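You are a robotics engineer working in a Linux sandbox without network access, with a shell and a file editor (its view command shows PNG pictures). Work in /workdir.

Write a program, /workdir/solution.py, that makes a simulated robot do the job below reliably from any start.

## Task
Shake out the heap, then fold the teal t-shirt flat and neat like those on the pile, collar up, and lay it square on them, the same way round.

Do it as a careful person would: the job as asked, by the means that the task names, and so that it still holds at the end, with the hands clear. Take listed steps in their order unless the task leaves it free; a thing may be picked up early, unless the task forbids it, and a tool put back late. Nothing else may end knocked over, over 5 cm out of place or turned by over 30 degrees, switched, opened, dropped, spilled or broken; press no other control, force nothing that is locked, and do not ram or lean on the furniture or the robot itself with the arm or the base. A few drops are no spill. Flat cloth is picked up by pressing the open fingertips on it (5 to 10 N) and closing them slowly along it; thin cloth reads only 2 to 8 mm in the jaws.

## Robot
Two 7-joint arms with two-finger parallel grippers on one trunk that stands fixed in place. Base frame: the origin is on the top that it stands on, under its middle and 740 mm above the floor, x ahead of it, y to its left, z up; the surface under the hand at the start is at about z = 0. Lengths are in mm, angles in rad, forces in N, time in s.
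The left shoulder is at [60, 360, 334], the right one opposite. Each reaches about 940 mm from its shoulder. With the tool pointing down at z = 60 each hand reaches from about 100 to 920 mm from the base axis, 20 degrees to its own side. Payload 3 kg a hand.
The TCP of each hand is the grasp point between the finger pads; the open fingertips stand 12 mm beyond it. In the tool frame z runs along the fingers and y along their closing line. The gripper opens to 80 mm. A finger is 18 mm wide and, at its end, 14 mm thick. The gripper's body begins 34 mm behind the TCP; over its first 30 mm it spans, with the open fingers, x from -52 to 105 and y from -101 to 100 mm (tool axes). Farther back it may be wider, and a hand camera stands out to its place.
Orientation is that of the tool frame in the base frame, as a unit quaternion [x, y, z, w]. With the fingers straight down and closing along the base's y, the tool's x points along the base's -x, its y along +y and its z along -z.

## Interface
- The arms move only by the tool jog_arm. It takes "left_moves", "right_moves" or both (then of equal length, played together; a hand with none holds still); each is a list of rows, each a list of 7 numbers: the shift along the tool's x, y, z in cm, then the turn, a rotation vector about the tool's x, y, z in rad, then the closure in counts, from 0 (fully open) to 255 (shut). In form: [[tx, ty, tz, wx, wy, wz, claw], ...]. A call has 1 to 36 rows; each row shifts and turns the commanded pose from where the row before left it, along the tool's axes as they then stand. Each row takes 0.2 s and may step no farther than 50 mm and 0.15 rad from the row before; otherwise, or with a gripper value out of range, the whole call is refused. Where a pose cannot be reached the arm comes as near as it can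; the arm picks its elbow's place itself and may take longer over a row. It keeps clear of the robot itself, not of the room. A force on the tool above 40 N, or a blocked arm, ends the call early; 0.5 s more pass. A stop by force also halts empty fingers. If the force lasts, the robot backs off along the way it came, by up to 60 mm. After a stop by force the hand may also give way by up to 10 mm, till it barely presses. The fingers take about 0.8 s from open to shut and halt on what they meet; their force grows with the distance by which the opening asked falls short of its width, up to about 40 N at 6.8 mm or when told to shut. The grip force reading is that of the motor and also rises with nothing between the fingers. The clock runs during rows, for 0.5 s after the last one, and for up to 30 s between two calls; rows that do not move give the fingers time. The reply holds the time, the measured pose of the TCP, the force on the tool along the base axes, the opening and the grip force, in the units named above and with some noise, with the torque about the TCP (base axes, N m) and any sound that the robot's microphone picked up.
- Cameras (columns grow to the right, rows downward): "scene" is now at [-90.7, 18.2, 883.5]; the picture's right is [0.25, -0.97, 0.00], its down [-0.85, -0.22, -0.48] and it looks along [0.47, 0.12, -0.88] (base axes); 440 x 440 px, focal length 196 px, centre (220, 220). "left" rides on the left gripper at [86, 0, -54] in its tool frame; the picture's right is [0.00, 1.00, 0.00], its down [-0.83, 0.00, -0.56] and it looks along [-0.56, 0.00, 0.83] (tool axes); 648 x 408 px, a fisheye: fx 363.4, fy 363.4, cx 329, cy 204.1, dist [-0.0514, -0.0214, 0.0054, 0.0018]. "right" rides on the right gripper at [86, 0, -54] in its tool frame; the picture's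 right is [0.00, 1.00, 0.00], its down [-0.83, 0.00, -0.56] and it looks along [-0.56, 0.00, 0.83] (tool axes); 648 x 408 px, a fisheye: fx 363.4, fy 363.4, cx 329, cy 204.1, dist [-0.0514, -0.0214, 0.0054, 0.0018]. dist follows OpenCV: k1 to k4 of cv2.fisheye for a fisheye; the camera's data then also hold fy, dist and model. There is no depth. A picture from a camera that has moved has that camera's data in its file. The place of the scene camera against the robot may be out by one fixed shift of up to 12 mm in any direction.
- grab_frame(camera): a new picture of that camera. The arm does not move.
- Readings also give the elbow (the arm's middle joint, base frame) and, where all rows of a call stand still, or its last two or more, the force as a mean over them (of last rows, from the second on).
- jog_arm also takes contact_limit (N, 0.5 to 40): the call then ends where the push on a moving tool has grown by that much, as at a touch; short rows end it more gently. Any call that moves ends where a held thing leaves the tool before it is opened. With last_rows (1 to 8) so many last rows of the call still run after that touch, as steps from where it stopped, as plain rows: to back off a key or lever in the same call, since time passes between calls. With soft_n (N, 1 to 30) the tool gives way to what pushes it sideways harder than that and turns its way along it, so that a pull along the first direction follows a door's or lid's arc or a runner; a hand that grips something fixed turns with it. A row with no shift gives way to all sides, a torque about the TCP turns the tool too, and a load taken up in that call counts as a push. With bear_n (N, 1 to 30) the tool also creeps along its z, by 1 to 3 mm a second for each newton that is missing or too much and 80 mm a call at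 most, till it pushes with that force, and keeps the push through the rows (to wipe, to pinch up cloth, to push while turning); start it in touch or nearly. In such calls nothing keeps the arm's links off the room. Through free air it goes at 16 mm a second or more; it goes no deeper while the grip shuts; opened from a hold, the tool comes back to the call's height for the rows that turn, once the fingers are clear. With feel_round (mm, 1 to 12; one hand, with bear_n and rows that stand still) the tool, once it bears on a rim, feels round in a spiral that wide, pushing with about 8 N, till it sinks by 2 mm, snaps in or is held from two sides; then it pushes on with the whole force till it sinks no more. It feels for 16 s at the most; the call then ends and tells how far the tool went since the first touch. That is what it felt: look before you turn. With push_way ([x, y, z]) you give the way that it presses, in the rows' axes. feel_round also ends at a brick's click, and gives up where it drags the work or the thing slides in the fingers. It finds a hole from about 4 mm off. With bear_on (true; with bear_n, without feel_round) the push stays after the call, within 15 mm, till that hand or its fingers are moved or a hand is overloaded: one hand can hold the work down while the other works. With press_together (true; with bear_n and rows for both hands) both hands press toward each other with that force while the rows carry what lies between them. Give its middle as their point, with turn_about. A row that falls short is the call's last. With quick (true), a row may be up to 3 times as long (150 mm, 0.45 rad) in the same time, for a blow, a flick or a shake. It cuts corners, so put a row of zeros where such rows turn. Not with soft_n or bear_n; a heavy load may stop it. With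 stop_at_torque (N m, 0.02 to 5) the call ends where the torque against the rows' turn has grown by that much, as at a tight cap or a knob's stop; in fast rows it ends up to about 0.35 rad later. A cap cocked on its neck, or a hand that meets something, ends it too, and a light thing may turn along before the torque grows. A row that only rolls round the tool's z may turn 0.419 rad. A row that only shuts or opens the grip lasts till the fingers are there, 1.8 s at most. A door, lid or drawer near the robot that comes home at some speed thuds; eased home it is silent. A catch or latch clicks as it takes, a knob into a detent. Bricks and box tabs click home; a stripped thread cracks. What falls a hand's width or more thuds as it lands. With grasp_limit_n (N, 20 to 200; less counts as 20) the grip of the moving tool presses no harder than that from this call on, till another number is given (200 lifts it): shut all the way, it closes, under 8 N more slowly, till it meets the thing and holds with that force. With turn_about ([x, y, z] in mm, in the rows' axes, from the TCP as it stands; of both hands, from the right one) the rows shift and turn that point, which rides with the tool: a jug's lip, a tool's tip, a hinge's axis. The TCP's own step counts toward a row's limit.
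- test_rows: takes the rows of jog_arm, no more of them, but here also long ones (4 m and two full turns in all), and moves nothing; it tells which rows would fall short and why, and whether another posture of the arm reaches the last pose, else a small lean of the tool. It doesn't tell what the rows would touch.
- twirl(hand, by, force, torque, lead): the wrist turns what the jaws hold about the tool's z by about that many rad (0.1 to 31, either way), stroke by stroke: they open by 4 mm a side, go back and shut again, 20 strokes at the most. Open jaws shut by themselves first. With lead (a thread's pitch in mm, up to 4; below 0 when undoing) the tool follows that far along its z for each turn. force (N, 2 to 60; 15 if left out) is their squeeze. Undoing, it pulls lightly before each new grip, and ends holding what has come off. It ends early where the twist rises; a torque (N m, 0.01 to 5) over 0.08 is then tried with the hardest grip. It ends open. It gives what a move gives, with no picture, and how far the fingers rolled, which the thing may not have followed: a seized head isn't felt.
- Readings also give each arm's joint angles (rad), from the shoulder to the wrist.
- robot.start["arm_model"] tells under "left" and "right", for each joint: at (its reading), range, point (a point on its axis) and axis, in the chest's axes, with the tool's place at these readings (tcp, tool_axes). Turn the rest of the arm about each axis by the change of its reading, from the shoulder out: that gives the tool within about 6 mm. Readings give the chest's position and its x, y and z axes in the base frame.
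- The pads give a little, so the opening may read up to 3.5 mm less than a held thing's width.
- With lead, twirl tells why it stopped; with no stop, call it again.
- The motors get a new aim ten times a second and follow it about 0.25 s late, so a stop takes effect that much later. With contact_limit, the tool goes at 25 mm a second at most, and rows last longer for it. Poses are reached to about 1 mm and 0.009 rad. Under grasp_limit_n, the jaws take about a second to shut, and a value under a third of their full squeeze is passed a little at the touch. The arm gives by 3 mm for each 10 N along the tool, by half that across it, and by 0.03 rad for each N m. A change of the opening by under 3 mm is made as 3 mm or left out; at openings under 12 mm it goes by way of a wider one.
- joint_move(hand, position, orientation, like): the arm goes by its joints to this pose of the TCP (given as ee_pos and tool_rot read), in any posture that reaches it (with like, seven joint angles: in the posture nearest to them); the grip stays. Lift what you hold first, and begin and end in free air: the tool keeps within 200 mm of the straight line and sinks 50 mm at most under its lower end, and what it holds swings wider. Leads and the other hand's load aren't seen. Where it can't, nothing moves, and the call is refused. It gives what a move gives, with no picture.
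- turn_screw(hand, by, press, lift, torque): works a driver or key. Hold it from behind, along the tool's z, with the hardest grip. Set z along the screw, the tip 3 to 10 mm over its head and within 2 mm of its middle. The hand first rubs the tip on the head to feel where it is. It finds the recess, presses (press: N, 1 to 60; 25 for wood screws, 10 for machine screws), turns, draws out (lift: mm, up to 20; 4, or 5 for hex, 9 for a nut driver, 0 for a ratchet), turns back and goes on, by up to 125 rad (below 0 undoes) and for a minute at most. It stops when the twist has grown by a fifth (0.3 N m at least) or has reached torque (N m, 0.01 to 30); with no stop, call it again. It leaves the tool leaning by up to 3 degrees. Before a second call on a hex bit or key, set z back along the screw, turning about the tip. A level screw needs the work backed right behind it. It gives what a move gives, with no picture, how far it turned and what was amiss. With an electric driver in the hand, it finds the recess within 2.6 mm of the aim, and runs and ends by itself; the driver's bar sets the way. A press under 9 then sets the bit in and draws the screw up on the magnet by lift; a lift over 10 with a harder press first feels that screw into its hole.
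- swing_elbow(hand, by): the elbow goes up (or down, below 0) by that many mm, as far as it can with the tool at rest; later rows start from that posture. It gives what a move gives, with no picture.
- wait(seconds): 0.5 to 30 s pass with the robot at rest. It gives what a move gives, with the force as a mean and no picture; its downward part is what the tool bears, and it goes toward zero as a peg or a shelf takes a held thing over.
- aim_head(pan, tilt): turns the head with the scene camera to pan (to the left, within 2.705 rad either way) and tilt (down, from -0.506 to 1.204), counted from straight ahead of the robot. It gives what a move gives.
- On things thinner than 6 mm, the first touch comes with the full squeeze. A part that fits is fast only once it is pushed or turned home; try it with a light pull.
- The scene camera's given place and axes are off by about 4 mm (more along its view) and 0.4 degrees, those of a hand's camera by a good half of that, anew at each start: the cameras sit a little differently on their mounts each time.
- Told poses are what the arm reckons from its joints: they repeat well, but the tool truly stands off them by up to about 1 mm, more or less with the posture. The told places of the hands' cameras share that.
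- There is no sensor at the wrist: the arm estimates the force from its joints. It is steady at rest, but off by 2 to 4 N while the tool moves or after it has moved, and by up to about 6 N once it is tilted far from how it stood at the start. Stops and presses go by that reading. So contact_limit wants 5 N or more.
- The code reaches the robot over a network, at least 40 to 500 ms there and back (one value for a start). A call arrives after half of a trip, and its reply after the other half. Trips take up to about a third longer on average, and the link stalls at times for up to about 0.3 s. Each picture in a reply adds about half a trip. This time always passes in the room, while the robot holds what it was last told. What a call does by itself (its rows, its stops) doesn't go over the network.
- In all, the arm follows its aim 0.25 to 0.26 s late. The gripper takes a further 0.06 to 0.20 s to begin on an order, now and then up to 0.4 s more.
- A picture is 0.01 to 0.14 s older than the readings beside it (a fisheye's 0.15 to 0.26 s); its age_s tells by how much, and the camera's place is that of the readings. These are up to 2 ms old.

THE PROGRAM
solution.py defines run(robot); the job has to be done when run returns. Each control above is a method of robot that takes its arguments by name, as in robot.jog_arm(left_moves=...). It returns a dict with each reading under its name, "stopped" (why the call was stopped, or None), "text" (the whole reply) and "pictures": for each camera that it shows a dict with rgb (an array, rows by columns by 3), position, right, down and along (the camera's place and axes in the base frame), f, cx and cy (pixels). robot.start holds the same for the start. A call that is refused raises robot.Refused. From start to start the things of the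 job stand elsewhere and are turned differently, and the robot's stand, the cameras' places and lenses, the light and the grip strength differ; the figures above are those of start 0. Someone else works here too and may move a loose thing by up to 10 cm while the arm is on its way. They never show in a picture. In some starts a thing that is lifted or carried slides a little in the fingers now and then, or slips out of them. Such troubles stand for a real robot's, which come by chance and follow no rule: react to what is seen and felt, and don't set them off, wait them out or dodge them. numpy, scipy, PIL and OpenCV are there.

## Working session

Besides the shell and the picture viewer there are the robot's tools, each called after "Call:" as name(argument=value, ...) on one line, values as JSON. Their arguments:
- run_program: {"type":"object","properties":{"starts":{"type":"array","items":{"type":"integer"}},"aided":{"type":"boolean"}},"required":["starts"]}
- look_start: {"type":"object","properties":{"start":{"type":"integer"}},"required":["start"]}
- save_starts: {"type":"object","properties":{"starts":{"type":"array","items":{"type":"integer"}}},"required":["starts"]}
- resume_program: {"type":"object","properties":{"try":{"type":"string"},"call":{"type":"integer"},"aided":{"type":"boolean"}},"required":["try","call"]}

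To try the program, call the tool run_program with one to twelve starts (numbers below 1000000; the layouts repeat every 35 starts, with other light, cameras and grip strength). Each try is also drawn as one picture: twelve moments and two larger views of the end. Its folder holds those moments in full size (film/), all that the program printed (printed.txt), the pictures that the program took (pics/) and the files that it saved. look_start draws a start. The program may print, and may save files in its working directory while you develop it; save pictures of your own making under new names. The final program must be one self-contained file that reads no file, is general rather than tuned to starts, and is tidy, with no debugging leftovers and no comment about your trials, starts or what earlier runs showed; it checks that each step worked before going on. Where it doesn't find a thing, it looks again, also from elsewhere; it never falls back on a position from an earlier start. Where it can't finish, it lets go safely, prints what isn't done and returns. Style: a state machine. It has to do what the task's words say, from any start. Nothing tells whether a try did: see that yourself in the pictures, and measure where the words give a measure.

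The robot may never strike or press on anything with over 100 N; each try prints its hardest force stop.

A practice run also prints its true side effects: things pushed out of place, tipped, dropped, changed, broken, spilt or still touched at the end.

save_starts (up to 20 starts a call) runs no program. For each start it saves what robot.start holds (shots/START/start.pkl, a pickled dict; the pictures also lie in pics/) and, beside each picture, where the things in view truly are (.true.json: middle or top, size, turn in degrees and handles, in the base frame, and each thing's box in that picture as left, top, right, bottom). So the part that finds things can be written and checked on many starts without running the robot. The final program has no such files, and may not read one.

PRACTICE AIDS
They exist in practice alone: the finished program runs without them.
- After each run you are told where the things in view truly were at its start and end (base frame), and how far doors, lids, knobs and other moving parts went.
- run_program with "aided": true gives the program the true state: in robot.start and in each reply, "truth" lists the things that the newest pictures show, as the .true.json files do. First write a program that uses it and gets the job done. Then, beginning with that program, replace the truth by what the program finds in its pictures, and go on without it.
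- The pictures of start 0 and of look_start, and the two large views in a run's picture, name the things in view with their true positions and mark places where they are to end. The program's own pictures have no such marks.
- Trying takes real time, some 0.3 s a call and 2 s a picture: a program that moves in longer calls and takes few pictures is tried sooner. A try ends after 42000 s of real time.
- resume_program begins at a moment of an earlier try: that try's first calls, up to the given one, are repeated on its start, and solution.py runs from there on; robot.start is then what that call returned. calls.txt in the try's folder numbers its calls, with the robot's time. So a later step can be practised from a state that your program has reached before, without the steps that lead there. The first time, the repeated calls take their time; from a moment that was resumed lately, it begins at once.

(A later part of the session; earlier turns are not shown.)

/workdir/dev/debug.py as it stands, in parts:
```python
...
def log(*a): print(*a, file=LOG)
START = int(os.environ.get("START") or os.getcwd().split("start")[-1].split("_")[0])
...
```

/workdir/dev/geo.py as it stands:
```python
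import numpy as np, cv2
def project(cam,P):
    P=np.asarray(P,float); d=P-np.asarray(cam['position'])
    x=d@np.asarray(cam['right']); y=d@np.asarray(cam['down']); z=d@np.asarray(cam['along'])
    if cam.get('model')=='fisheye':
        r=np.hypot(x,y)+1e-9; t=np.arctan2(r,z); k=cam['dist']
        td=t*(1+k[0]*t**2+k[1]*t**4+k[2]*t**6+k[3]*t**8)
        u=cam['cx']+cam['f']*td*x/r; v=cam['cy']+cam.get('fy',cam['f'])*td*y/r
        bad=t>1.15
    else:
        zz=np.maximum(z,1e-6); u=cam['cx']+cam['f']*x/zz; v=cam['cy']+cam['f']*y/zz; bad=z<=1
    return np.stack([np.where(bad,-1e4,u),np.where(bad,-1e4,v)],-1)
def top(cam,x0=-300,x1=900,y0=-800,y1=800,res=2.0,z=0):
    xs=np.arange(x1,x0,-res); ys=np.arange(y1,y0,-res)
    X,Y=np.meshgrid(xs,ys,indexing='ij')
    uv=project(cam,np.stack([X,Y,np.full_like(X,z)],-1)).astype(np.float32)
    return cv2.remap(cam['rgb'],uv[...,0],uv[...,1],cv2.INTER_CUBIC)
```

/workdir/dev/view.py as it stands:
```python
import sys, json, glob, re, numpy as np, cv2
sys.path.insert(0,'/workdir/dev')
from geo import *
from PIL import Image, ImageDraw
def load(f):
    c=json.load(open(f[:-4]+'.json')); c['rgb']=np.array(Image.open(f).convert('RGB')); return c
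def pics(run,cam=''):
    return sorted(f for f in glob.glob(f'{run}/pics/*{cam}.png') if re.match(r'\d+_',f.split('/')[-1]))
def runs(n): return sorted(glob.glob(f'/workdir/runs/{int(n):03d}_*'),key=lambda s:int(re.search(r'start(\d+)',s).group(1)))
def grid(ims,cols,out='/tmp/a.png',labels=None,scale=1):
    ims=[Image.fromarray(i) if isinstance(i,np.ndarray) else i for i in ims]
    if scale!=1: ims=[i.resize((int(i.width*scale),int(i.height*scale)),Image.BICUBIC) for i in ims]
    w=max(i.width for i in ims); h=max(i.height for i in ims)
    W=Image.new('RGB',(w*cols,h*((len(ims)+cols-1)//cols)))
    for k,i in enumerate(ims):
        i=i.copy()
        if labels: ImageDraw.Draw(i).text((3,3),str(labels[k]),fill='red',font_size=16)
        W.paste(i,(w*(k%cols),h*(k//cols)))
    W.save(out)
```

```bash
cd /workdir; cut -c1-260 runs/009_start0/log.txt | grep -v "grab_frame {'camera': 'scene'}" | head -150
```

```text
STATE survey call 0 t 0.0 real 0
   1 jog 12 real 2 t 3.9  ('l', [340, 540, 380], 79.9, [2, 1, 0]) ('r', [342, -540, 380], 79.9, [1, 1, -1]) 
   2 aim_head {'pan': 0.0, 'tilt': 0.95} {'centre': [414.0, 112.0, 32.0], 'corners': [[525.0, 94.0, 4.0], [333.0, 210.0, 8.0], [306.0, 124.0, 2.0], [512.0, 39.0, 4.0]], 'top_z': 111.0, 'own_corners': [[488.0, 140.0, 1.0], [422.0, 111.0, 1.0], [337.0, 191.0, 1.
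   4 jog 7 real 2 t 8.6  ('l', [624, 510, 365], 79.9, [1, 0, 0]) ('r', [339, -540, 380], 79.9, [2, 1, 0]) 
   5 grab_frame {'camera': 'left'} {'centre': [414.0, 112.0, 32.0], 'corners': [[525.0, 94.0, 4.0], [333.0, 210.0, 8.0], [306.0, 124.0, 2.0], [512.0, 39.0, 4.0]], 'top_z': 111.0, 'own_corners': [[488.0, 140.0, 1.0], [422.0, 111.0, 1.0], [337.0, 191.0, 1.0], [4
   search [220.    40.     5.93] 38.9 cpu 7.3
   pile [518.53 489.91   0.19] [221. 184.] frame None creases {} 0
STATE assess call 5 t 8.6 real 32
   6 jog 10 real 6 t 19.9  ('l', [514, 118, 513], 79.9, [-1, 1, 2]) ('r', [341, -540, 380], 79.9, [0, 1, -1]) 
   7 grab_frame {'camera': 'left'} {'centre': [414.0, 112.0, 32.0], 'corners': [[525.0, 94.0, 4.0], [333.0, 210.0, 8.0], [306.0, 124.0, 2.0], [512.0, 39.0, 4.0]], 'top_z': 111.0, 'own_corners': [[488.0, 140.0, 1.0], [422.0, 111.0, 1.0], [337.0, 191.0, 1.0], [4
   pile [518.53 489.91   0.19] [221. 184.] frame None creases {} 0
STATE pick_up call 7 t 19.9 real 40
   hold [39.59] {'right': array([489.84,  60.36,  16.  ,   0.86,   0.  ,  -0.  ])}
   8 jog 16 real 3 t 24.3  ('l', [340, 540, 379], 79.9, [1, 0, 2]) ('r', [488, 62, 170], 79.9, [0, -1, 0]) 
   9 jog 6 real 21 t 26.2  ('r', [491, 60, 19], 40.0, [0, 1, 8]) 
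   10 jog 6 real 95 t 29.8  ('r', [491, 62, 19], 4.7, [-1, 2, 8]) 
   pile [518.53 489.91   0.19] [221. 184.] frame None creases {} 0
STATE shake call 11 t 29.8 real 166
   search [400.   140.    -1.57] 38.0 cpu 0.6
   hold [38.4] {'right': array([400.  , 140.  , 540.  ,   3.14,   0.  ,  -0.  ])}
   12 jog 1 real 48 t 31.7  ('l', [341, 540, 380], 79.9, [0, 1, 1]) 
   13 jog 22 real 78 t 36.9  ('r', [400, 137, 535], 4.3, [-1, 2, -2]) 
   14 jog 8 real 44 t 40.3  ('r', [400, 140, 540], 4.3, [1, 1, 0]) 
   16 jog 13 real 53 t 44.1  ('r', [401, -260, 129], 4.3, [-1, 0, 1]) 
   pile [518.53 489.91   0.19] [221. 184.] frame None creases {} 0
STATE spread call 16 t 44.1 real 393
   17 jog 13 real 62 t 47.5  ('l', [478, 39, 344], 79.9, [0, 1, 2]) 
   18 grab_frame {'camera': 'left'} {'centre': [399.0, -111.0, 38.0], 'corners': [[486.0, -233.0, 42.0], [412.0, 95.0, 13.0], [268.0, -26.0, 11.0], [377.0, -265.0, 108.0]], 'top_z': 130.0, 'own_corners': [[418.0, -38.0, 42.0], [373.0, 78.0, 2.0], [421.0, 87.0,
   hold [38.19] {'left': array([405.39,  78.21,  16.  ,  -0.16,   0.  ,   0.  ]), 'right': array([ 400.9, -259.9,  129.3,    0. ,    0. ,   -0. ])}
   19 jog 6 real 66 t 50.0  ('l', [406, 80, 110], 79.9, [1, 0, 2]) 
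   20 jog 4 real 40 t 51.6  ('l', [406, 78, 18], 40.0, [-2, 0, 9]) 
   21 jog 6 real 80 t 54.7  ('l', [406, 77, 18], 2.2, [0, -4, 7]) 
   search [552.54 -56.6    2.59] 36.6 cpu 1.3
   hold [38.18] {'left': array([529.39, 103.27, 323.  ,  -0.4 ,   0.  ,   0.  ]), 'right': array([ 432.48, -267.54,  323.  ,    2.9 ,    0.  ,    0.  ])}
   23 jog 15 real 95 t 60.1  ('l', [688, 115, 378], 2.3, [-4, -7, 0]) ('r', [462, -256, 382], 4.9, [4, 7, 0]) 
   25 jog 11 real 62 t 63.7  ('l', [400, 286, 34], 2.2, [-3, -4, 0]) ('r', [180, -74, 36], 4.7, [3, 4, 1]) 
   26 jog 1 real 27 t 66.2  ('l', [399, 286, 35], 28.3, [0, 0, 0]) ('r', [180, -74, 36], 27.5, [1, 2, 0]) 
   27 jog 3 real 12 t 67.7  ('l', [379, 295, 110], 28.3, [2, 0, 0]) ('r', [159, -66, 108], 27.5, [0, 1, -1]) 
   pile [518.53 489.91   0.19] [221. 184.] frame None creases {} 0
STATE assess call 27 t 67.7 real 856
   28 jog 21 real 5 t 72.7  ('l', [486, 31, 513], 79.9, [0, 1, 1]) ('r', [340, -540, 380], 79.9, [-3, 4, 1]) 
   29 grab_frame {'camera': 'left'} {'centre': [356.0, 95.0, 8.0], 'corners': [[576.0, 47.0, 2.0], [426.0, 324.0, 15.0], [169.0, 59.0, 22.0], [329.0, -147.0, 2.0]], 'top_z': 38.0, 'own_corners': [[329.0, -147.0, 2.0], [574.0, 44.0, 12.0], [436.0, 314.0, 6.0], 
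   30 jog 4 real 1 t 74.9  ('l', [350, 64, 514], 79.9, [2, 0, 1]) ('r', [340, -540, 380], 79.9, [-3, 3, 2]) 
   31 grab_frame {'camera': 'left'} {'centre': [356.0, 95.0, 8.0], 'corners': [[576.0, 47.0, 2.0], [426.0, 324.0, 15.0], [169.0, 59.0, 22.0], [329.0, -147.0, 2.0]], 'top_z': 38.0, 'own_corners': [[329.0, -147.0, 2.0], [574.0, 44.0, 12.0], [436.0, 314.0, 6.0], 
   pile [518.53 489.91   0.19] [221. 184.] frame [450.01 -53.02  -4.07] creases {} 0
STATE lay_flat call 31 t 74.9 real 865
   chose [620.    60.     3.32] 35.5 {'left': array([547.93,  48.89,  16.  ,  -2.5 ,   0.  ,  -0.  ]), 'right': array([ 326.29, -122.25,   16.  ,    0.65,    0.  ,    0.  ])}
   32 jog 22 real 4 t 82.2  ('l', [548, 49, 110], 79.9, [-1, 0, 0]) ('r', [325, -123, 108], 79.9, [-1, 1, 0]) 
   33 jog 4 real 5 t 83.7  ('l', [548, 49, 16], 35.6, [0, 0, 1]) ('r', [327, -122, 16], 36.4, [0, 0, -1]) 
   34 jog 6 real 70 t 91.1  ('l', [548, 49, 15], 2.2, [1, -1, 7]) ('r', [326, -122, 15], 3.4, [0, 0, 7]) 
   36 jog 18 real 52 t 96.2  ('l', [150, 119, 476], 2.2, [1, -2, 0]) ('r', [199, -157, 478], 3.2, [1, 0, 0]) 
   38 jog 14 real 65 t 101.6  ('l', [582, 197, 24], 2.2, [0, 0, 0]) ('r', [630, -78, 22], 3.2, [0, -1, -1]) 
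   39 jog 1 real 24 t 103.7  ('l', [582, 197, 22], 28.3, [0, -1, 0]) ('r', [630, -78, 22], 28.3, [0, -1, -1]) 
   40 jog 3 real 9 t 105.2  ('l', [602, 198, 110], 28.3, [1, 0, -1]) ('r', [650, -77, 111], 28.3, [0, 0, 0]) 
   pile [518.53 489.91   0.19] [221. 184.] frame [450.01 -53.02  -4.07] creases {} 0
STATE assess call 40 t 105.2 real 1101
   41 jog 16 real 2 t 109.3  ('l', [339, 539, 379], 79.9, [1, -1, -1]) ('r', [486, 22, 514], 79.9, [-1, -1, 0]) 
   42 grab_frame {'camera': 'right'} {'centre': [411.0, 33.0, 5.0], 'corners': [[650.0, -96.0, 2.0], [599.0, 215.0, 8.0], [241.0, 181.0, 10.0], [294.0, -144.0, 11.0]], 'top_z': 36.0, 'own_corners': [[650.0, -96.0, 2.0], [590.0, 213.0, 13.0], [301.0, 182.0, 4.0
   pile [518.53 489.91   0.19] [221. 184.] frame [624.53  64.73  -2.98] creases {} 0
STATE lay_flat call 42 t 109.3 real 1105
   chose [240. -20.   0.] 32.0 {'left': array([583.72, 196.42,  16.  ,  -1.41,   0.  ,  -0.  ]), 'right': array([633.21, -79.95,  16.  ,   1.73,   0.2 ,   0.  ])}
   43 jog 15 real 3 t 114.9  ('l', [585, 198, 109], 79.9, [0, 1, -1]) ('r', [633, -80, 110], 79.9, [1, 1, 0]) 
   44 jog 4 real 6 t 116.6  ('l', [584, 197, 16], 36.0, [0, 0, 1]) ('r', [633, -79, 16], 35.6, [-1, 0, 5]) 
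   45 jog 6 real 202 t 128.5  ('l', [584, 196, 14], 4.0, [-1, 2, 7]) ('r', [634, -79, 17], 3.4, [-2, 1, 7]) 
   47 jog 15 real 70 t 132.8  ('l', [692, 120, 476], 4.0, [0, -1, 1]) ('r', [691, -161, 476], 3.4, [0, 2, 0]) 
   49 jog 14 real 62 t 136.9  ('l', [253, 121, 22], 4.0, [0, -1, 1]) ('r', [254, -162, 23], 3.4, [1, 1, 2]) 
   50 jog 1 real 22 t 138.2  ('l', [253, 121, 22], 28.1, [0, -1, 0]) ('r', [253, -162, 22], 28.4, [1, 0, -2]) 
   51 jog 3 real 36 t 141.3  ('l', [234, 120, 110], 28.1, [0, -1, 0]) ('r', [235, -161, 110], 28.4, [-1, 0, -2]) 
   pile [518.53 489.91   0.19] [221. 184.] frame [624.53  64.73  -2.98] creases {} 0
STATE assess call 51 t 141.3 real 1516
   52 jog 16 real 3 t 145.3  ('l', [339, 539, 381], 79.9, [-1, -2, 0]) ('r', [530, -40, 514], 79.7, [0, 0, -1]) 
   53 grab_frame {'camera': 'right'} {'centre': [433.0, -18.0, 5.0], 'corners': [[535.0, -247.0, 2.0], [568.0, 150.0, 8.0], [244.0, 142.0, 21.0], [249.0, -179.0, 11.0]], 'top_z': 37.0, 'own_corners': [[264.0, -183.0, 10.0], [259.0, 135.0, 17.0], [513.0, 199.0,
   54 jog 4 real 1 t 147.4  ('l', [341, 540, 379], 79.9, [-2, -1, 0]) ('r', [415, 41, 513], 79.7, [0, -1, 1]) 
   55 grab_frame {'camera': 'right'} {'centre': [433.0, -18.0, 5.0], 'corners': [[535.0, -247.0, 2.0], [568.0, 150.0, 8.0], [244.0, 142.0, 21.0], [249.0, -179.0, 11.0]], 'top_z': 37.0, 'own_corners': [[264.0, -183.0, 10.0], [259.0, 135.0, 17.0], [513.0, 199.0,
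   pile [518.53 489.91   0.19] [221. 184.] frame [232. -17.   0.] creases {} 0
STATE lay_flat call 55 t 147.4 real 1522
   chose [240. -20.   0.] 32.0 {'left': array([250.  , 124.  ,  16.  ,  -1.57,   0.  ,   0.  ]), 'right': array([ 256.  , -166.  ,   16.  ,    1.57,    0.2 ,   -0.  ])}
   56 jog 14 real 3 t 152.7  ('l', [250, 125, 109], 79.9, [0, 0, 1]) ('r', [258, -167, 110], 79.7, [0, -1, 0]) 
   57 jog 4 real 6 t 154.3  ('l', [251, 124, 16], 36.5, [0, -1, 0]) ('r', [256, -166, 17], 36.4, [0, 0, 2]) 
   58 jog 6 real 163 t 166.4  ('l', [252, 124, 14], 4.5, [2, 0, 7]) ('r', [256, -166, 17], 4.1, [0, 0, 7]) 
   60 jog 19 real 62 t 171.4  ('l', [690, 124, 479], 4.3, [0, -1, 0]) ('r', [691, -164, 478], 4.1, [1, -1, 0]) 
   62 jog 15 real 55 t 176.2  ('l', [254, 126, 22], 4.3, [0, 0, 1]) ('r', [255, -166, 21], 4.1, [0, -1, 0]) 
   63 jog 1 real 14 t 178.1  ('l', [254, 126, 22], 28.4, [0, 0, 0]) ('r', [255, -166, 20], 28.3, [0, -1, 0]) 
   64 jog 3 real 17 t 180.1  ('l', [234, 124, 110], 28.4, [0, 0, -2]) ('r', [233, -165, 110], 28.3, [1, 2, 0]) 
   pile [518.53 489.91   0.19] [221. 184.] frame [232. -17.   0.] creases {} 0
STATE assess call 64 t 180.1 real 1853
   65 jog 18 real 3 t 185.2  ('l', [530, 2, 514], 79.9, [-1, 0, 2]) ('r', [341, -540, 380], 79.9, [2, 0, -2]) 
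   66 grab_frame {'camera': 'left'} {'centre': [426.0, -19.0, 6.0], 'corners': [[570.0, -185.0, 8.0], [573.0, 148.0, 6.0], [226.0, 142.0, 11.0], [228.0, -180.0, 12.0]], 'top_z': 35.0, 'own_corners': [[248.0, -181.0, 14.0], [240.0, 136.0, 17.0], [497.0, 155.0, 
   67 jog 4 real 2 t 187.3  ('l', [408, -73, 514], 79.9, [2, 1, 1]) ('r', [341, -540, 380], 79.9, [1, 0, -2]) 
   68 grab_frame {'camera': 'left'} {'centre': [426.0, -19.0, 6.0], 'corners': [[570.0, -185.0, 8.0], [573.0, 148.0, 6.0], [226.0, 142.0, 11.0], [228.0, -180.0, 12.0]], 'top_z': 35.0, 'own_corners': [[248.0, -181.0, 14.0], [240.0, 136.0, 17.0], [497.0, 155.0, 
   pile [518.53 489.91   0.19] [221. 184.] frame [220.17 -13.56  -0.02] creases {} 0
STATE fold_side call 68 t 187.3 real 1861
   hold [37.56] {'left': array([549.67, 136.29,  16.  ,  -0.02,   0.  ,   0.  ]), 'right': array([237.71, 123.71,  16.  ,   3.12,   0.  ,  -0.  ])}
   69 jog 25 real 4 t 194.3  ('l', [550, 136, 110], 79.9, [1, 0, 0]) ('r', [235, 123, 110], 79.9, [1, 0, 0]) 
   70 jog 4 real 8 t 195.8  ('l', [550, 136, 16], 35.8, [0, 0, 1]) ('r', [238, 124, 17], 36.2, [-1, -1, 2]) 
   71 jog 6 real 58 t 199.4  ('l', [550, 136, 14], 4.1, [0, 0, 8]) ('r', [238, 124, 16], 4.1, [-2, 0, 7]) 
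   73 jog 5 real 29 t 202.2  ('l', [547, 24, 30], 4.1, [2, 2, 2]) ('r', [236, 48, 25], 4.1, [2, 1, 5]) 
   75 jog 1 real 49 t 209.2  ('l', [547, 24, 30], 28.1, [2, 1, 2]) ('r', [236, 48, 26], 28.1, [1, 2, 0]) 
   76 jog 3 real 13 t 210.5  ('l', [547, 5, 110], 28.1, [0, 0, 0]) ('r', [235, 30, 107], 28.1, [0, 2, 0]) 
   77 jog 25 real 5 t 216.3  ('l', [503, -16, 514], 79.9, [1, -1, 1]) ('r', [342, -540, 380], 79.9, [2, 2, 0]) 
   78 grab_frame {'camera': 'left'} {'centre': [424.0, -32.0, 7.0], 'corners': [[622.0, 61.0, 6.0], [220.0, 82.0, 8.0], [225.0, -165.0, 12.0], [570.0, -175.0, 8.0]], 'top_z': 36.0, 'own_corners': [[245.0, -166.0, 14.0], [228.0, 22.0, 13.0], [518.0, 59.0, 22.0]
   pile [518.53 489.91   0.19] [221. 184.] frame [217.88   7.87  -0.06] creases {1: 81} 0
STATE fold_side call 78 t 216.3 real 2037
   hold [37.47] {'left': array([ 234.78, -146.82,   16.  ,   -3.2 ,    0.  ,   -0.  ]), 'right': array([ 544.94, -161.23,   16.  ,   -0.06,    0.  ,    0.  ])}
   79 jog 27 real 4 t 223.0  ('l', [235, -146, 109], 79.9, [0, 0, 1]) ('r', [543, -159, 110], 79.9, [0, 1, -1]) 
   80 jog 4 real 5 t 224.5  ('l', [235, -147, 17], 36.5, [0, 1, 3]) ('r', [546, -162, 16], 36.0, [0, 2, 2]) 
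   81 jog 6 real 40 t 227.8  ('l', [236, -147, 17], 4.0, [0, -1, 7]) ('r', [546, -162, 15], 4.0, [2, 1, 7]) 
   83 jog 4 real 29 t 229.8  ('l', [240, -56, 25], 4.0, [0, -3, 5]) ('r', [548, -77, 29], 4.0, [0, 1, -1]) 
   85 jog 1 real 28 t 232.0  ('l', [239, -57, 23], 27.9, [0, -1, 2]) ('r', [548, -77, 29], 27.9, [1, 1, -1]) 
   86 jog 3 real 13 t 233.4  ('l', [241, -38, 110], 28.1, [0, -1, 1]) ('r', [551, -60, 110], 27.9, [1, 1, -1]) 
   87 jog 25 real 4 t 239.4  ('l', [339, 540, 382], 79.9, [1, 0, 0]) ('r', [498, -56, 514], 79.9, [0, 2, 0]) 
   88 grab_frame {'camera': 'right'} {'centre': [424.0, -21.0, 9.0], 'corners': [[622.0, 52.0, 7.0], [221.0, 75.0, 8.0], [216.0, -89.0, 9.0], [610.0, -107.0, 5.0]], 'top_z': 37.0, 'own_corners': [[253.0, -35.0, 15.0], [228.0, 16.0, 12.0], [515.0, 49.0, 24.0], 
   pile [518.53 489.91   0.19] [221. 184.] frame [218.46  -2.06  -0.04] creases {1: 81, -1: 100} 0
STATE fold_half call 88 t 239.4 real 2173
   hold [29.02] {'left': array([222.9 ,  57.6 ,  16.  ,  -1.62,  -0.17,   0.  ]), 'right': array([224.88, -80.9 ,  16.  ,   1.93,  -0.17,  -0.  ])}
   89 jog 19 real 3 t 244.6  ('l', [224, 57, 109], 79.9, [0, 0, 1]) ('r', [226, -83, 110], 79.9, [-1, 1, -1]) 
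   90 jog 4 real 15 t 250.0 stopped in row 4 (right hand): the force on the tool passed its limit at 57 N (the readings are from after the stop); the commanded pose is now the measured one ('l', [223, 58, 19], 41.9, [-1, 0, 6]) ('r', [225, -80, 20], 41.9, [0, 
TROUBLE stopped in row 4 (right hand): the force on the tool passed its limit at 57 N (the readings are from after the stop); the commanded pose is now the measured one
   pile [518.53 489.91   0.19] [221. 184.] frame [218.46  -2.06  -0.04] creases {1: 81, -1: 100} 0
STATE recover call 90 t 250.0 real 2191
   91 jog 1 real 18 t 251.5  ('l', [224, 58, 19], 39.1, [0, -1, 6]) ('r', [226, -80, 20], 39.1, [2, 2, 6]) {'stops so far': '1, the hardest at 57 N'}
   92 jog 4 real 15 t 253.8  ('l', [223, 58, 149], 38.9, [0, 0, -1]) ('r', [226, -81, 148], 39.1, [2, 0, 1]) {'stops so far': '1, the hardest at 57 N'}
   pile [518.53 489.91   0.19] [221. 184.] frame [218.46  -2.06  -0.04] creases {1: 81, -1: 100} 0
STATE assess call 92 t 253.8 real 2224
   93 jog 19 real 3 t 258.5  ('l', [341, 540, 380], 79.9, [1, 0, -1]) ('r', [500, -26, 513], 79.6, [0, 1, -1]) {'stops so far': '1, the hardest at 57 N'}
   94 grab_frame {'camera': 'right'} {'centre': [424.0, -21.0, 9.0], 'corners': [[622.0, 52.0, 7.0], [222.0, 77.0, 5.0], [214.0, -89.0, 9.0], [610.0, -107.0, 5.0]], 'top_z': 36.0, 'own_corners': [[248.0, -30.0, 14.0], [226.0, 17.0, 12.0], [515.0, 49.0, 24.0], 
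   pile [518.53 489.91   0.19] [221. 184.] frame [218.46  -2.06  -0.04] creases {} 0
```

```bash
cd /workdir; for s in 3 4 7 9 12 15 20 33; do echo == $s; grep -B4 TROUBLE runs/009_start$s/log.txt | cut -c1-520 | grep -v grab_frame; done
```

```text
== 3
   hold [-5.09] {'right': array([593.67, 244.45,  16.  ,   1.43,  -0.17,  -0.  ])}
   hold [37.1] {'left': array([593.67, 244.45,  16.  ,  -1.21,   0.2 ,   0.  ])}
   32 jog 11 real 2 t 81.8  ('l', [593, 245, 170], 80.0, [-1, -1, 0]) ('r', [340, -540, 380], 79.7, [1, -1, -2]) 
   33 jog 6 real 9 t 83.8 stopped in row 6 (left hand): the force on the tool passed its limit at 65 N (the readings are from after the stop); the commanded pose is now the measured one ('l', [594, 244, 23], 40.2, [-1, 0, 4]) {'stops so far': '1, the hardest at 65 N', 'stopped in row 6 (left hand)': 'the force on the tool passed its limit at 65 N (the readings are from after the stop); the commanded pose is now the measured one'}
TROUBLE stopped in row 6 (left hand): the force on the tool passed its limit at 65 N (the readings are from after the stop); the commanded pose is now the measured one
--
   hold [-3.61] {'right': array([594.17, 244.96,  16.  ,   1.36,  -0.17,  -0.  ])}
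   hold [37.03] {'left': array([594.17, 244.96,  16.  ,  -1.29,   0.2 ,   0.  ])}
   38 jog 11 real 2 t 96.7  ('l', [594, 246, 170], 80.0, [-1, 1, -1]) ('r', [341, -540, 380], 79.7, [2, -1, -2]) {'stops so far': '1, the hardest at 65 N'}
   39 jog 6 real 12 t 98.7 stopped in row 6 (left hand): the force on the tool passed its limit at 67 N (the readings are from after the stop); the commanded pose is now the measured one ('l', [595, 246, 24], 40.2, [-1, 2, 6]) {'stops so far': '2, the hardest at 67 N', 'stopped in row 6 (left hand)': 'the force on the tool passed its limit at 67 N (the readings are from after the stop); the commanded pose is now the measured one'}
TROUBLE stopped in row 6 (left hand): the force on the tool passed its limit at 67 N (the readings are from after the stop); the commanded pose is now the measured one
== 4
   60 jog 15 real 46 t 179.1  ('l', [177, -185, 22], 4.7, [2, -1, 1]) ('r', [382, -371, 21], 4.1, [-1, 3, -1]) 
   61 jog 1 real 78 t 184.8  ('l', [177, -185, 21], 27.5, [0, -1, 0]) ('r', [382, -371, 21], 28.1, [0, 3, -1]) 
   62 jog 3 real 18 t 186.2  ('l', [163, -201, 78], 27.5, [1, 2, -1]) ('r', [368, -385, 74], 28.1, [0, 1, -3]) {'right hand out of reach, approached as far as the arm can': "row 2 (row 2: the arm can't take that pose from this posture; short by 4.0 mm and 0.0 rad)"}
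TROUBLE a hand fell short of its way
   pile [510.39 203.62   0.35] [224. 186.] frame [ 267.56 -285.19    0.86] creases {} 0
STATE recover call 62 t 186.2 real 1949
   63 jog 1 real 1 t 187.2  ('l', [164, -201, 78], 39.6, [1, 2, -1]) ('r', [368, -385, 74], 40.1, [0, 2, -3]) 
   64 jog 3 real 1 t 189.2  ('l', [163, -201, 102], 39.6, [-1, 0, -2]) ('r', [367, -386, 92], 40.1, [-2, 0, -3]) {'right hand out of reach, approached as far as the arm can': 'row 1 (row 1: the arm would meet the other arm; short by 6.0 mm and 0.0 rad)'}
TROUBLE a hand fell short of its way
== 7
   chose [240.  20.   0.] 32.0 {'left': array([257.04, 163.1 ,  16.  ,  -1.64,   0.2 ,   0.  ]), 'right': array([ 246.9 , -114.96,   16.  ,    1.5 ,    0.  ,   -0.  ])}
   54 jog 14 real 3 t 141.4  ('l', [257, 164, 111], 80.0, [0, 0, 0]) ('r', [245, -114, 109], 80.0, [0, -2, 0]) 
   55 jog 4 real 8 t 142.8  ('l', [257, 163, 16], 36.2, [0, 0, 1]) ('r', [247, -115, 16], 36.2, [0, -1, 1]) 
   56 jog 6 real 51 t 145.6 stopped in row 4 (left hand): the force on the tool passed its limit at 53 N (the readings are from after the stop); the commanded pose is now the measured one ('l', [258, 163, 16], 11.9, [0, 0, 4]) ('r', [248, -114, 14], 10.4, [0, -1, 2]) {'stops so far': '1, the hardest at 53 N', 'stopped in row 4 (left hand)': 'the force on the tool passed its limit at 53 N (the readings are from after the stop); the commanded pose is now the measured one'}
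TROUBLE stopped in row 4 (left hand): the force on the tool passed its limit at 53 N (the readings are from after the stop); the commanded pose is now the measured one
--
   80 jog 1 real 64 t 208.9  ('l', [550, 77, 29], 27.5, [0, 0, -1]) ('r', [235, 75, 26], 28.1, [-1, 0, 1]) {'stops so far': '1, the hardest at 53 N'}
   81 jog 3 real 21 t 210.8  ('l', [552, 57, 110], 27.5, [-2, 0, 0]) ('r', [236, 58, 107], 28.1, [-1, -1, -1]) {'stops so far': '1, the hardest at 53 N'}
   82 jog 25 real 9 t 216.4  ('l', [499, 13, 514], 79.5, [-1, 0, -1]) ('r', [342, -541, 376], 79.8, [0, 1, -1]) {'stops so far': '1, the hardest at 53 N'}
TROUBLE a side did not fold straight
== 9
   44 jog 4 real 6 t 123.2  ('l', [659, 102, 16], 36.1, [0, 2, 10]) ('r', [643, -178, 17], 36.0, [-1, 1, 1]) 
   45 jog 6 real 116 t 130.5  ('l', [659, 102, 16], 4.2, [-1, 0, 8]) ('r', [644, -178, 16], 2.7, [-1, 0, 8]) 
   47 jog 14 real 50 t 133.5  ('l', [665, 73, 432], 3.9, [0, 0, 0]) ('r', [617, -210, 450], 2.7, [-2, 2, 1]) {'left hand out of reach, approached as far as the arm can': 'row 10 (row 10: joint 1 at its end (1 is at the shoulder); short by 19.0 mm and 0.017 rad)'}
TROUBLE a hand fell short of its way
--
   search [ 400.   -180.      1.57] 36.8 cpu 0.6
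   hold [38.37] {'left': array([ 400.  , -180.  ,  540.  ,   -3.14,    0.  ,    0.  ])}
   50 jog 10 real 43 t 139.6  ('r', [342, -541, 381], 79.7, [1, 2, 1]) 
   51 jog 15 real 44 t 142.7  ('l', [504, -82, 428], 3.8, [1, 1, 0]) {'left hand out of reach, approached as far as the arm can': 'row 11 (row 11: joint 1 at its end (1 is at the shoulder); short by 9.0 mm and 0.035 rad)'}
TROUBLE a hand fell short of its way
== 12
   hold [38.44] {'right': array([435.92, 142.06, 540.  ,   2.96,   0.  ,  -0.  ])}
   36 jog 1 real 28 t 97.4  ('l', [340, 540, 380], 79.9, [0, 1, -1]) 
   37 jog 28 real 126 t 104.6  ('r', [435, 143, 539], 4.3, [0, -1, 0]) 
   38 jog 8 real 35 t 106.3  ('r', [435, 142, 604], 4.3, [-1, -2, -1]) {'right hand out of reach, approached as far as the arm can': 'row 1 (row 1: the arm is stretched; short by 7.0 mm and 0.0 rad)'}
TROUBLE a hand fell short of its way
== 15
   hold [38.4] {'right': array([429.81, 143.4 , 540.  ,   3.14,   0.  ,  -0.  ])}
   12 jog 1 real 28 t 34.0  ('l', [340, 540, 380], 80.0, [0, -2, 1]) 
   13 jog 21 real 85 t 39.7  ('r', [430, 143, 537], 4.8, [0, 0, -1]) 
   14 jog 8 real 69 t 44.3  ('r', [429, 143, 607], 4.8, [0, 0, 0]) {'right hand out of reach, approached as far as the arm can': 'row 5 (row 5: the arm is stretched; short by 3.0 mm and 0.0 rad)'}
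TROUBLE a hand fell short of its way
--
   hold [36.44] {'right': array([413.95, 144.25, 540.  ,   0.03,   0.2 ,   0.  ])}
   41 jog 1 real 27 t 115.0  ('l', [340, 539, 380], 79.8, [1, -2, 0]) 
   42 jog 14 real 61 t 118.6  ('r', [413, 144, 539], 4.0, [0, 1, 0]) 
   43 jog 8 real 21 t 120.3  ('r', [413, 144, 581], 4.0, [0, 0, 0]) {'right hand out of reach, approached as far as the arm can': 'row 1 (row 1: the arm is stretched; short by 29.0 mm and 0.0 rad)'}
TROUBLE a hand fell short of its way
== 20
STATE pick_up call 62 t 173.7 real 1984
   hold [36.17] {'right': array([414.  ,  44.  ,  16.  ,   0.02,   0.  ,   0.  ])}
   63 jog 10 real 2 t 176.7  ('l', [340, 540, 381], 79.5, [1, 0, 0]) ('r', [415, 42, 170], 80.1, [-1, 0, 2]) 
   64 jog 6 real 4 t 178.8 stopped in row 6 (right hand): the force on the tool passed its limit at 48 N (the readings are from after the stop); the commanded pose is now the measured one ('r', [413, 44, 22], 39.6, [-2, -3, 4]) {'stops so far': '1, the hardest at 48 N', 'stopped in row 6 (right hand)': 'the force on the tool passed its limit at 48 N (the readings are from after the stop); the commanded pose is now the measured one'}
TROUBLE stopped in row 6 (right hand): the force on the tool passed its limit at 48 N (the readings are from after the stop); the commanded pose is now the measured one
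--
STATE pick_up call 68 t 184.5 real 2005
   hold [34.11] {'right': array([415.48,  41.27,  16.  ,  -0.  ,  -0.17,   0.  ])}
   69 jog 10 real 2 t 187.5  ('l', [340, 540, 380], 79.5, [1, -1, -1]) ('r', [415, 40, 170], 80.1, [-3, -1, 1]) {'stops so far': '1, the hardest at 48 N'}
   70 jog 6 real 4 t 189.6 stopped in row 6 (right hand): the force on the tool passed its limit at 65 N (the readings are from after the stop); the commanded pose is now the measured one ('r', [414, 41, 23], 39.9, [-2, 0, 2]) {'stops so far': '2, the hardest at 65 N', 'stopped in row 6 (right hand)': 'the force on the tool passed its limit at 65 N (the readings are from after the stop); the commanded pose is now the measured one'}
TROUBLE stopped in row 6 (right hand): the force on the tool passed its limit at 65 N (the readings are from after the stop); the commanded pose is now the measured one
== 33
   65 jog 16 real 47 t 184.0  ('l', [237, 60, 42], 4.6, [1, 1, 0]) ('r', [237, -81, 39], 4.1, [0, 1, 0]) 
   67 jog 1 real 90 t 189.9  ('l', [237, 60, 42], 27.5, [1, 1, 0]) ('r', [237, -80, 39], 28.1, [0, 1, 1]) 
   68 jog 3 real 11 t 191.1  ('l', [220, 60, 82], 27.5, [1, 1, 0]) ('r', [220, -81, 110], 28.1, [-1, 3, -1]) {'left hand out of reach, approached as far as the arm can': "row 3 (row 3: the arm would meet the robot's body; short by 25.0 mm and 0.0 rad)"}
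TROUBLE a hand fell short of its way
   pile [431.02 387.68  -0.14] [219. 182.] frame [631.85  -6.16  -3.16] creases {-1: 76, 1: 103} 0
STATE recover call 68 t 191.1 real 1946
   69 jog 1 real 4 t 192.1  ('l', [220, 59, 82], 39.7, [1, 1, 0]) ('r', [220, -80, 110], 40.3, [-1, 3, -1]) 
   70 jog 2 real 1 t 192.9  ('l', [220, 60, 82], 39.7, [0, 1, 0]) ('r', [220, -80, 130], 40.3, [0, 0, -2]) {'left hand out of reach, approached as far as the arm can': "row 1 (row 1: the arm would meet the robot's body; short by 34.0 mm and 0.0 rad)"}
TROUBLE a hand fell short of its way
```

```bash
cd /workdir; cat > dev/seq.py <<'E'
"""seq.py RUN START... : top views of each hand picture of a try, with the state it was taken in"""
import sys; sys.path.insert(0,'/workdir/dev')
from view import *
def states(run):
    out={}; st=''
    for l in open(run+'/log.txt'):
        if l.startswith('STATE'): st=l.split()[1]
        m=re.match(r"\s+(\d+) grab_frame \{'camera': '(\w+)'",l)
        if m: out[int(m.group(1))]=(st,m.group(2))
    return out
def hand_pics(run):
    st=[(k,v) for k,v in sorted(states(run).items()) if v[1]!='scene']
    fs=[f for f in pics(run) if 'scene' not in f and not f.split('/')[-1].startswith('000')]
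    return [(k,v[0],f) for (k,v),f in zip(st,fs)]
if __name__=='__main__':
    ims=[];lab=[]
    for s in sys.argv[2:]:
        run=f'/workdir/runs/{int(sys.argv[1]):03d}_start{s}'
        hp=hand_pics(run)
        for i,(k,st,f) in enumerate(hp):
            if st=='survey' or (i+1<len(hp) and hp[i+1][0]==k+2 and hp[i+1][1]==st and st!='check') or k<9: continue
            c=load(f); p=c['position']; ims.append(top(c,p[0]-300,p[0]+300,p[1]-300,p[1]+300,res=2.4)); lab.append(f'{s} {k} {st}')
    grid(ims,6,labels=lab)
E
ls runs/009_start0/pics | head -20; python3 dev/seq.py 9 0 5 7 33
```

```text
000_left.json
000_left.png
000_right.json
000_right.png
000_scene.json
000_scene.png
004_scene.json
004_scene.png
006_left.json
006_left.png
009_left.json
009_left.png
014_scene.json
014_scene.png
019_scene.json
019_scene.png
023_left.json
023_left.png
028_scene.json
028_scene.png
```

View /tmp/a.png

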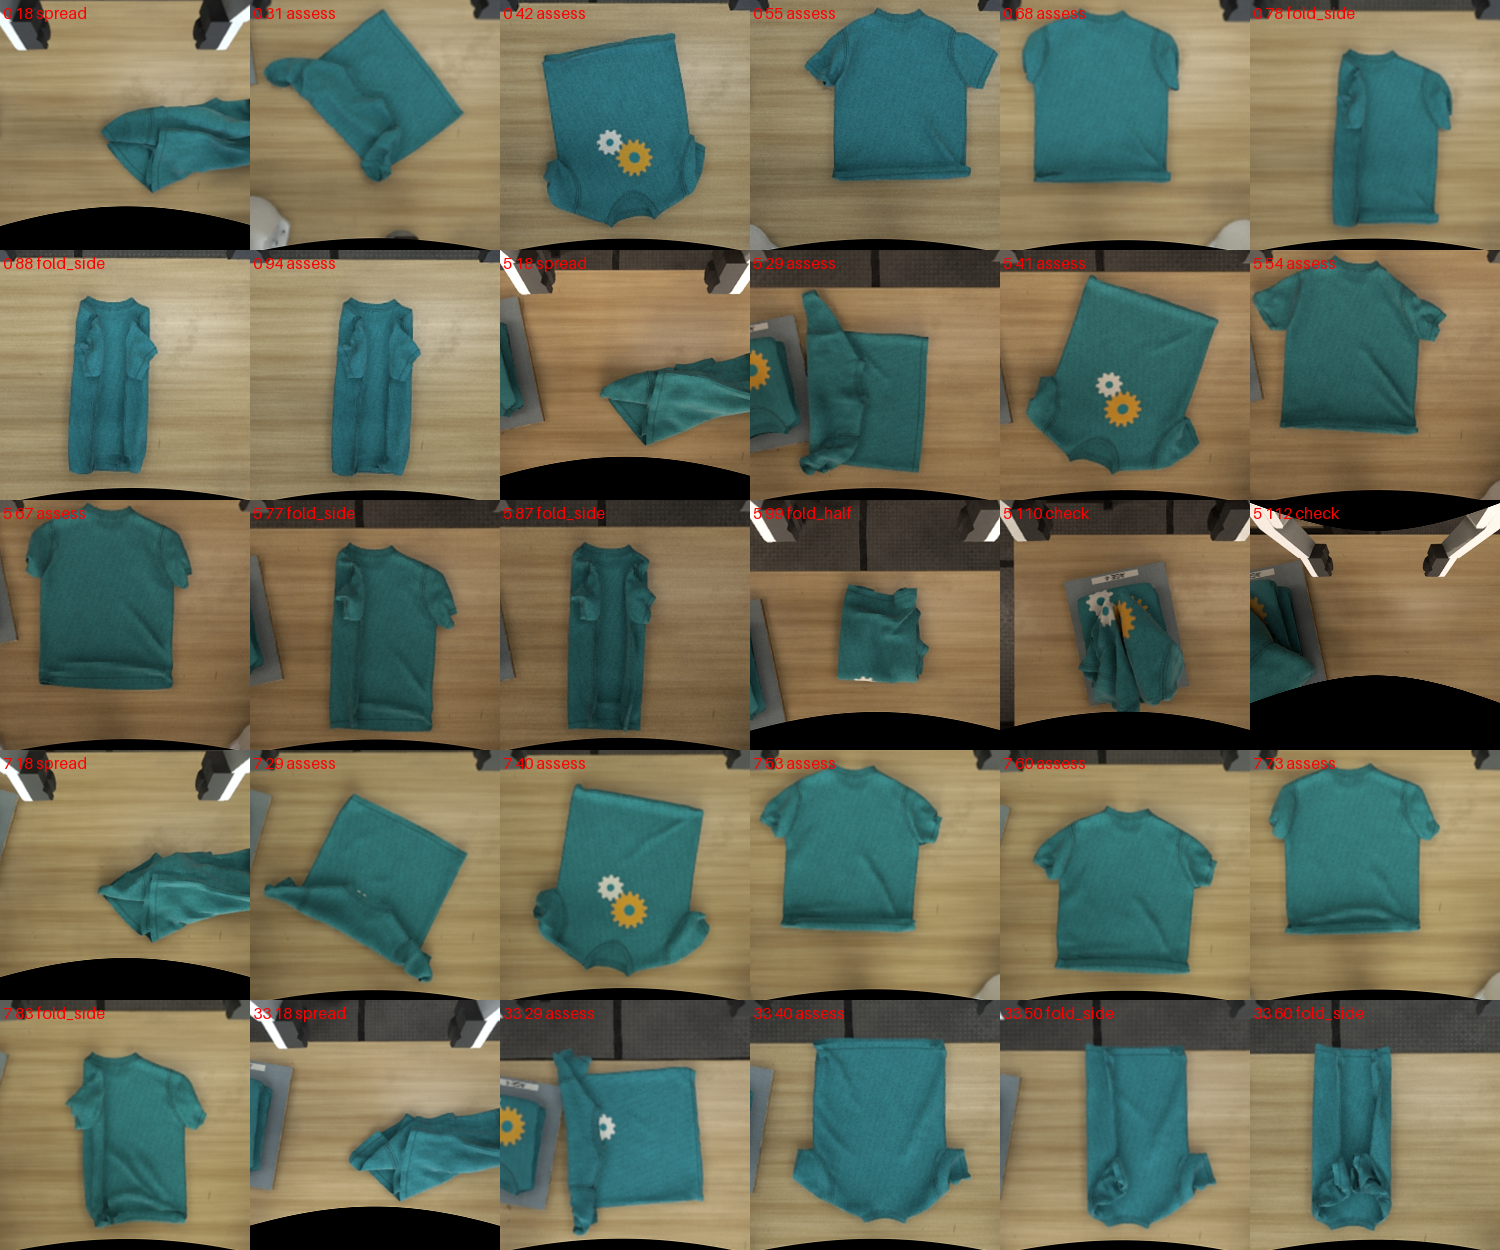

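```bash
cd /workdir; ls runs/009_start5/film | head -20; python3 - <<'E'
import sys; sys.path.insert(0,'dev')
from view import *
from seq import *
r='/workdir/runs/009_start5'
ims=[]
sc=pics(r,'scene')
for f in sc[-2:]: ims.append(Image.open(f).convert('RGB').crop((60,90,300,330)).resize((480,480),Image.BICUBIC))
hp=hand_pics(r)
for k,st,f in hp:
    if k in (87,99,110):
        c=load(f); p=c['position']; w=240 if k==87 else 160; ims.append(top(c,p[0]-w-20,p[0]+w-20,p[1]-w,p[1]+w,res=w/240,z=10 if k<100 else 55))
r='/workdir/runs/009_start0'
for k,st,f in hand_pics(r):
    if k==55:
        c=load(f); ims.append(top(c,190,670,-260,220,res=1))
grid(ims,3)
E
```

```text
00_0s.png
01_35s.png
02_57s.png
03_71s.png
04_95s.png
05_120s.png
06_150s.png
07_180s.png
08_220s.png
09_250s.png
10_300s.png
11_341s.png
```

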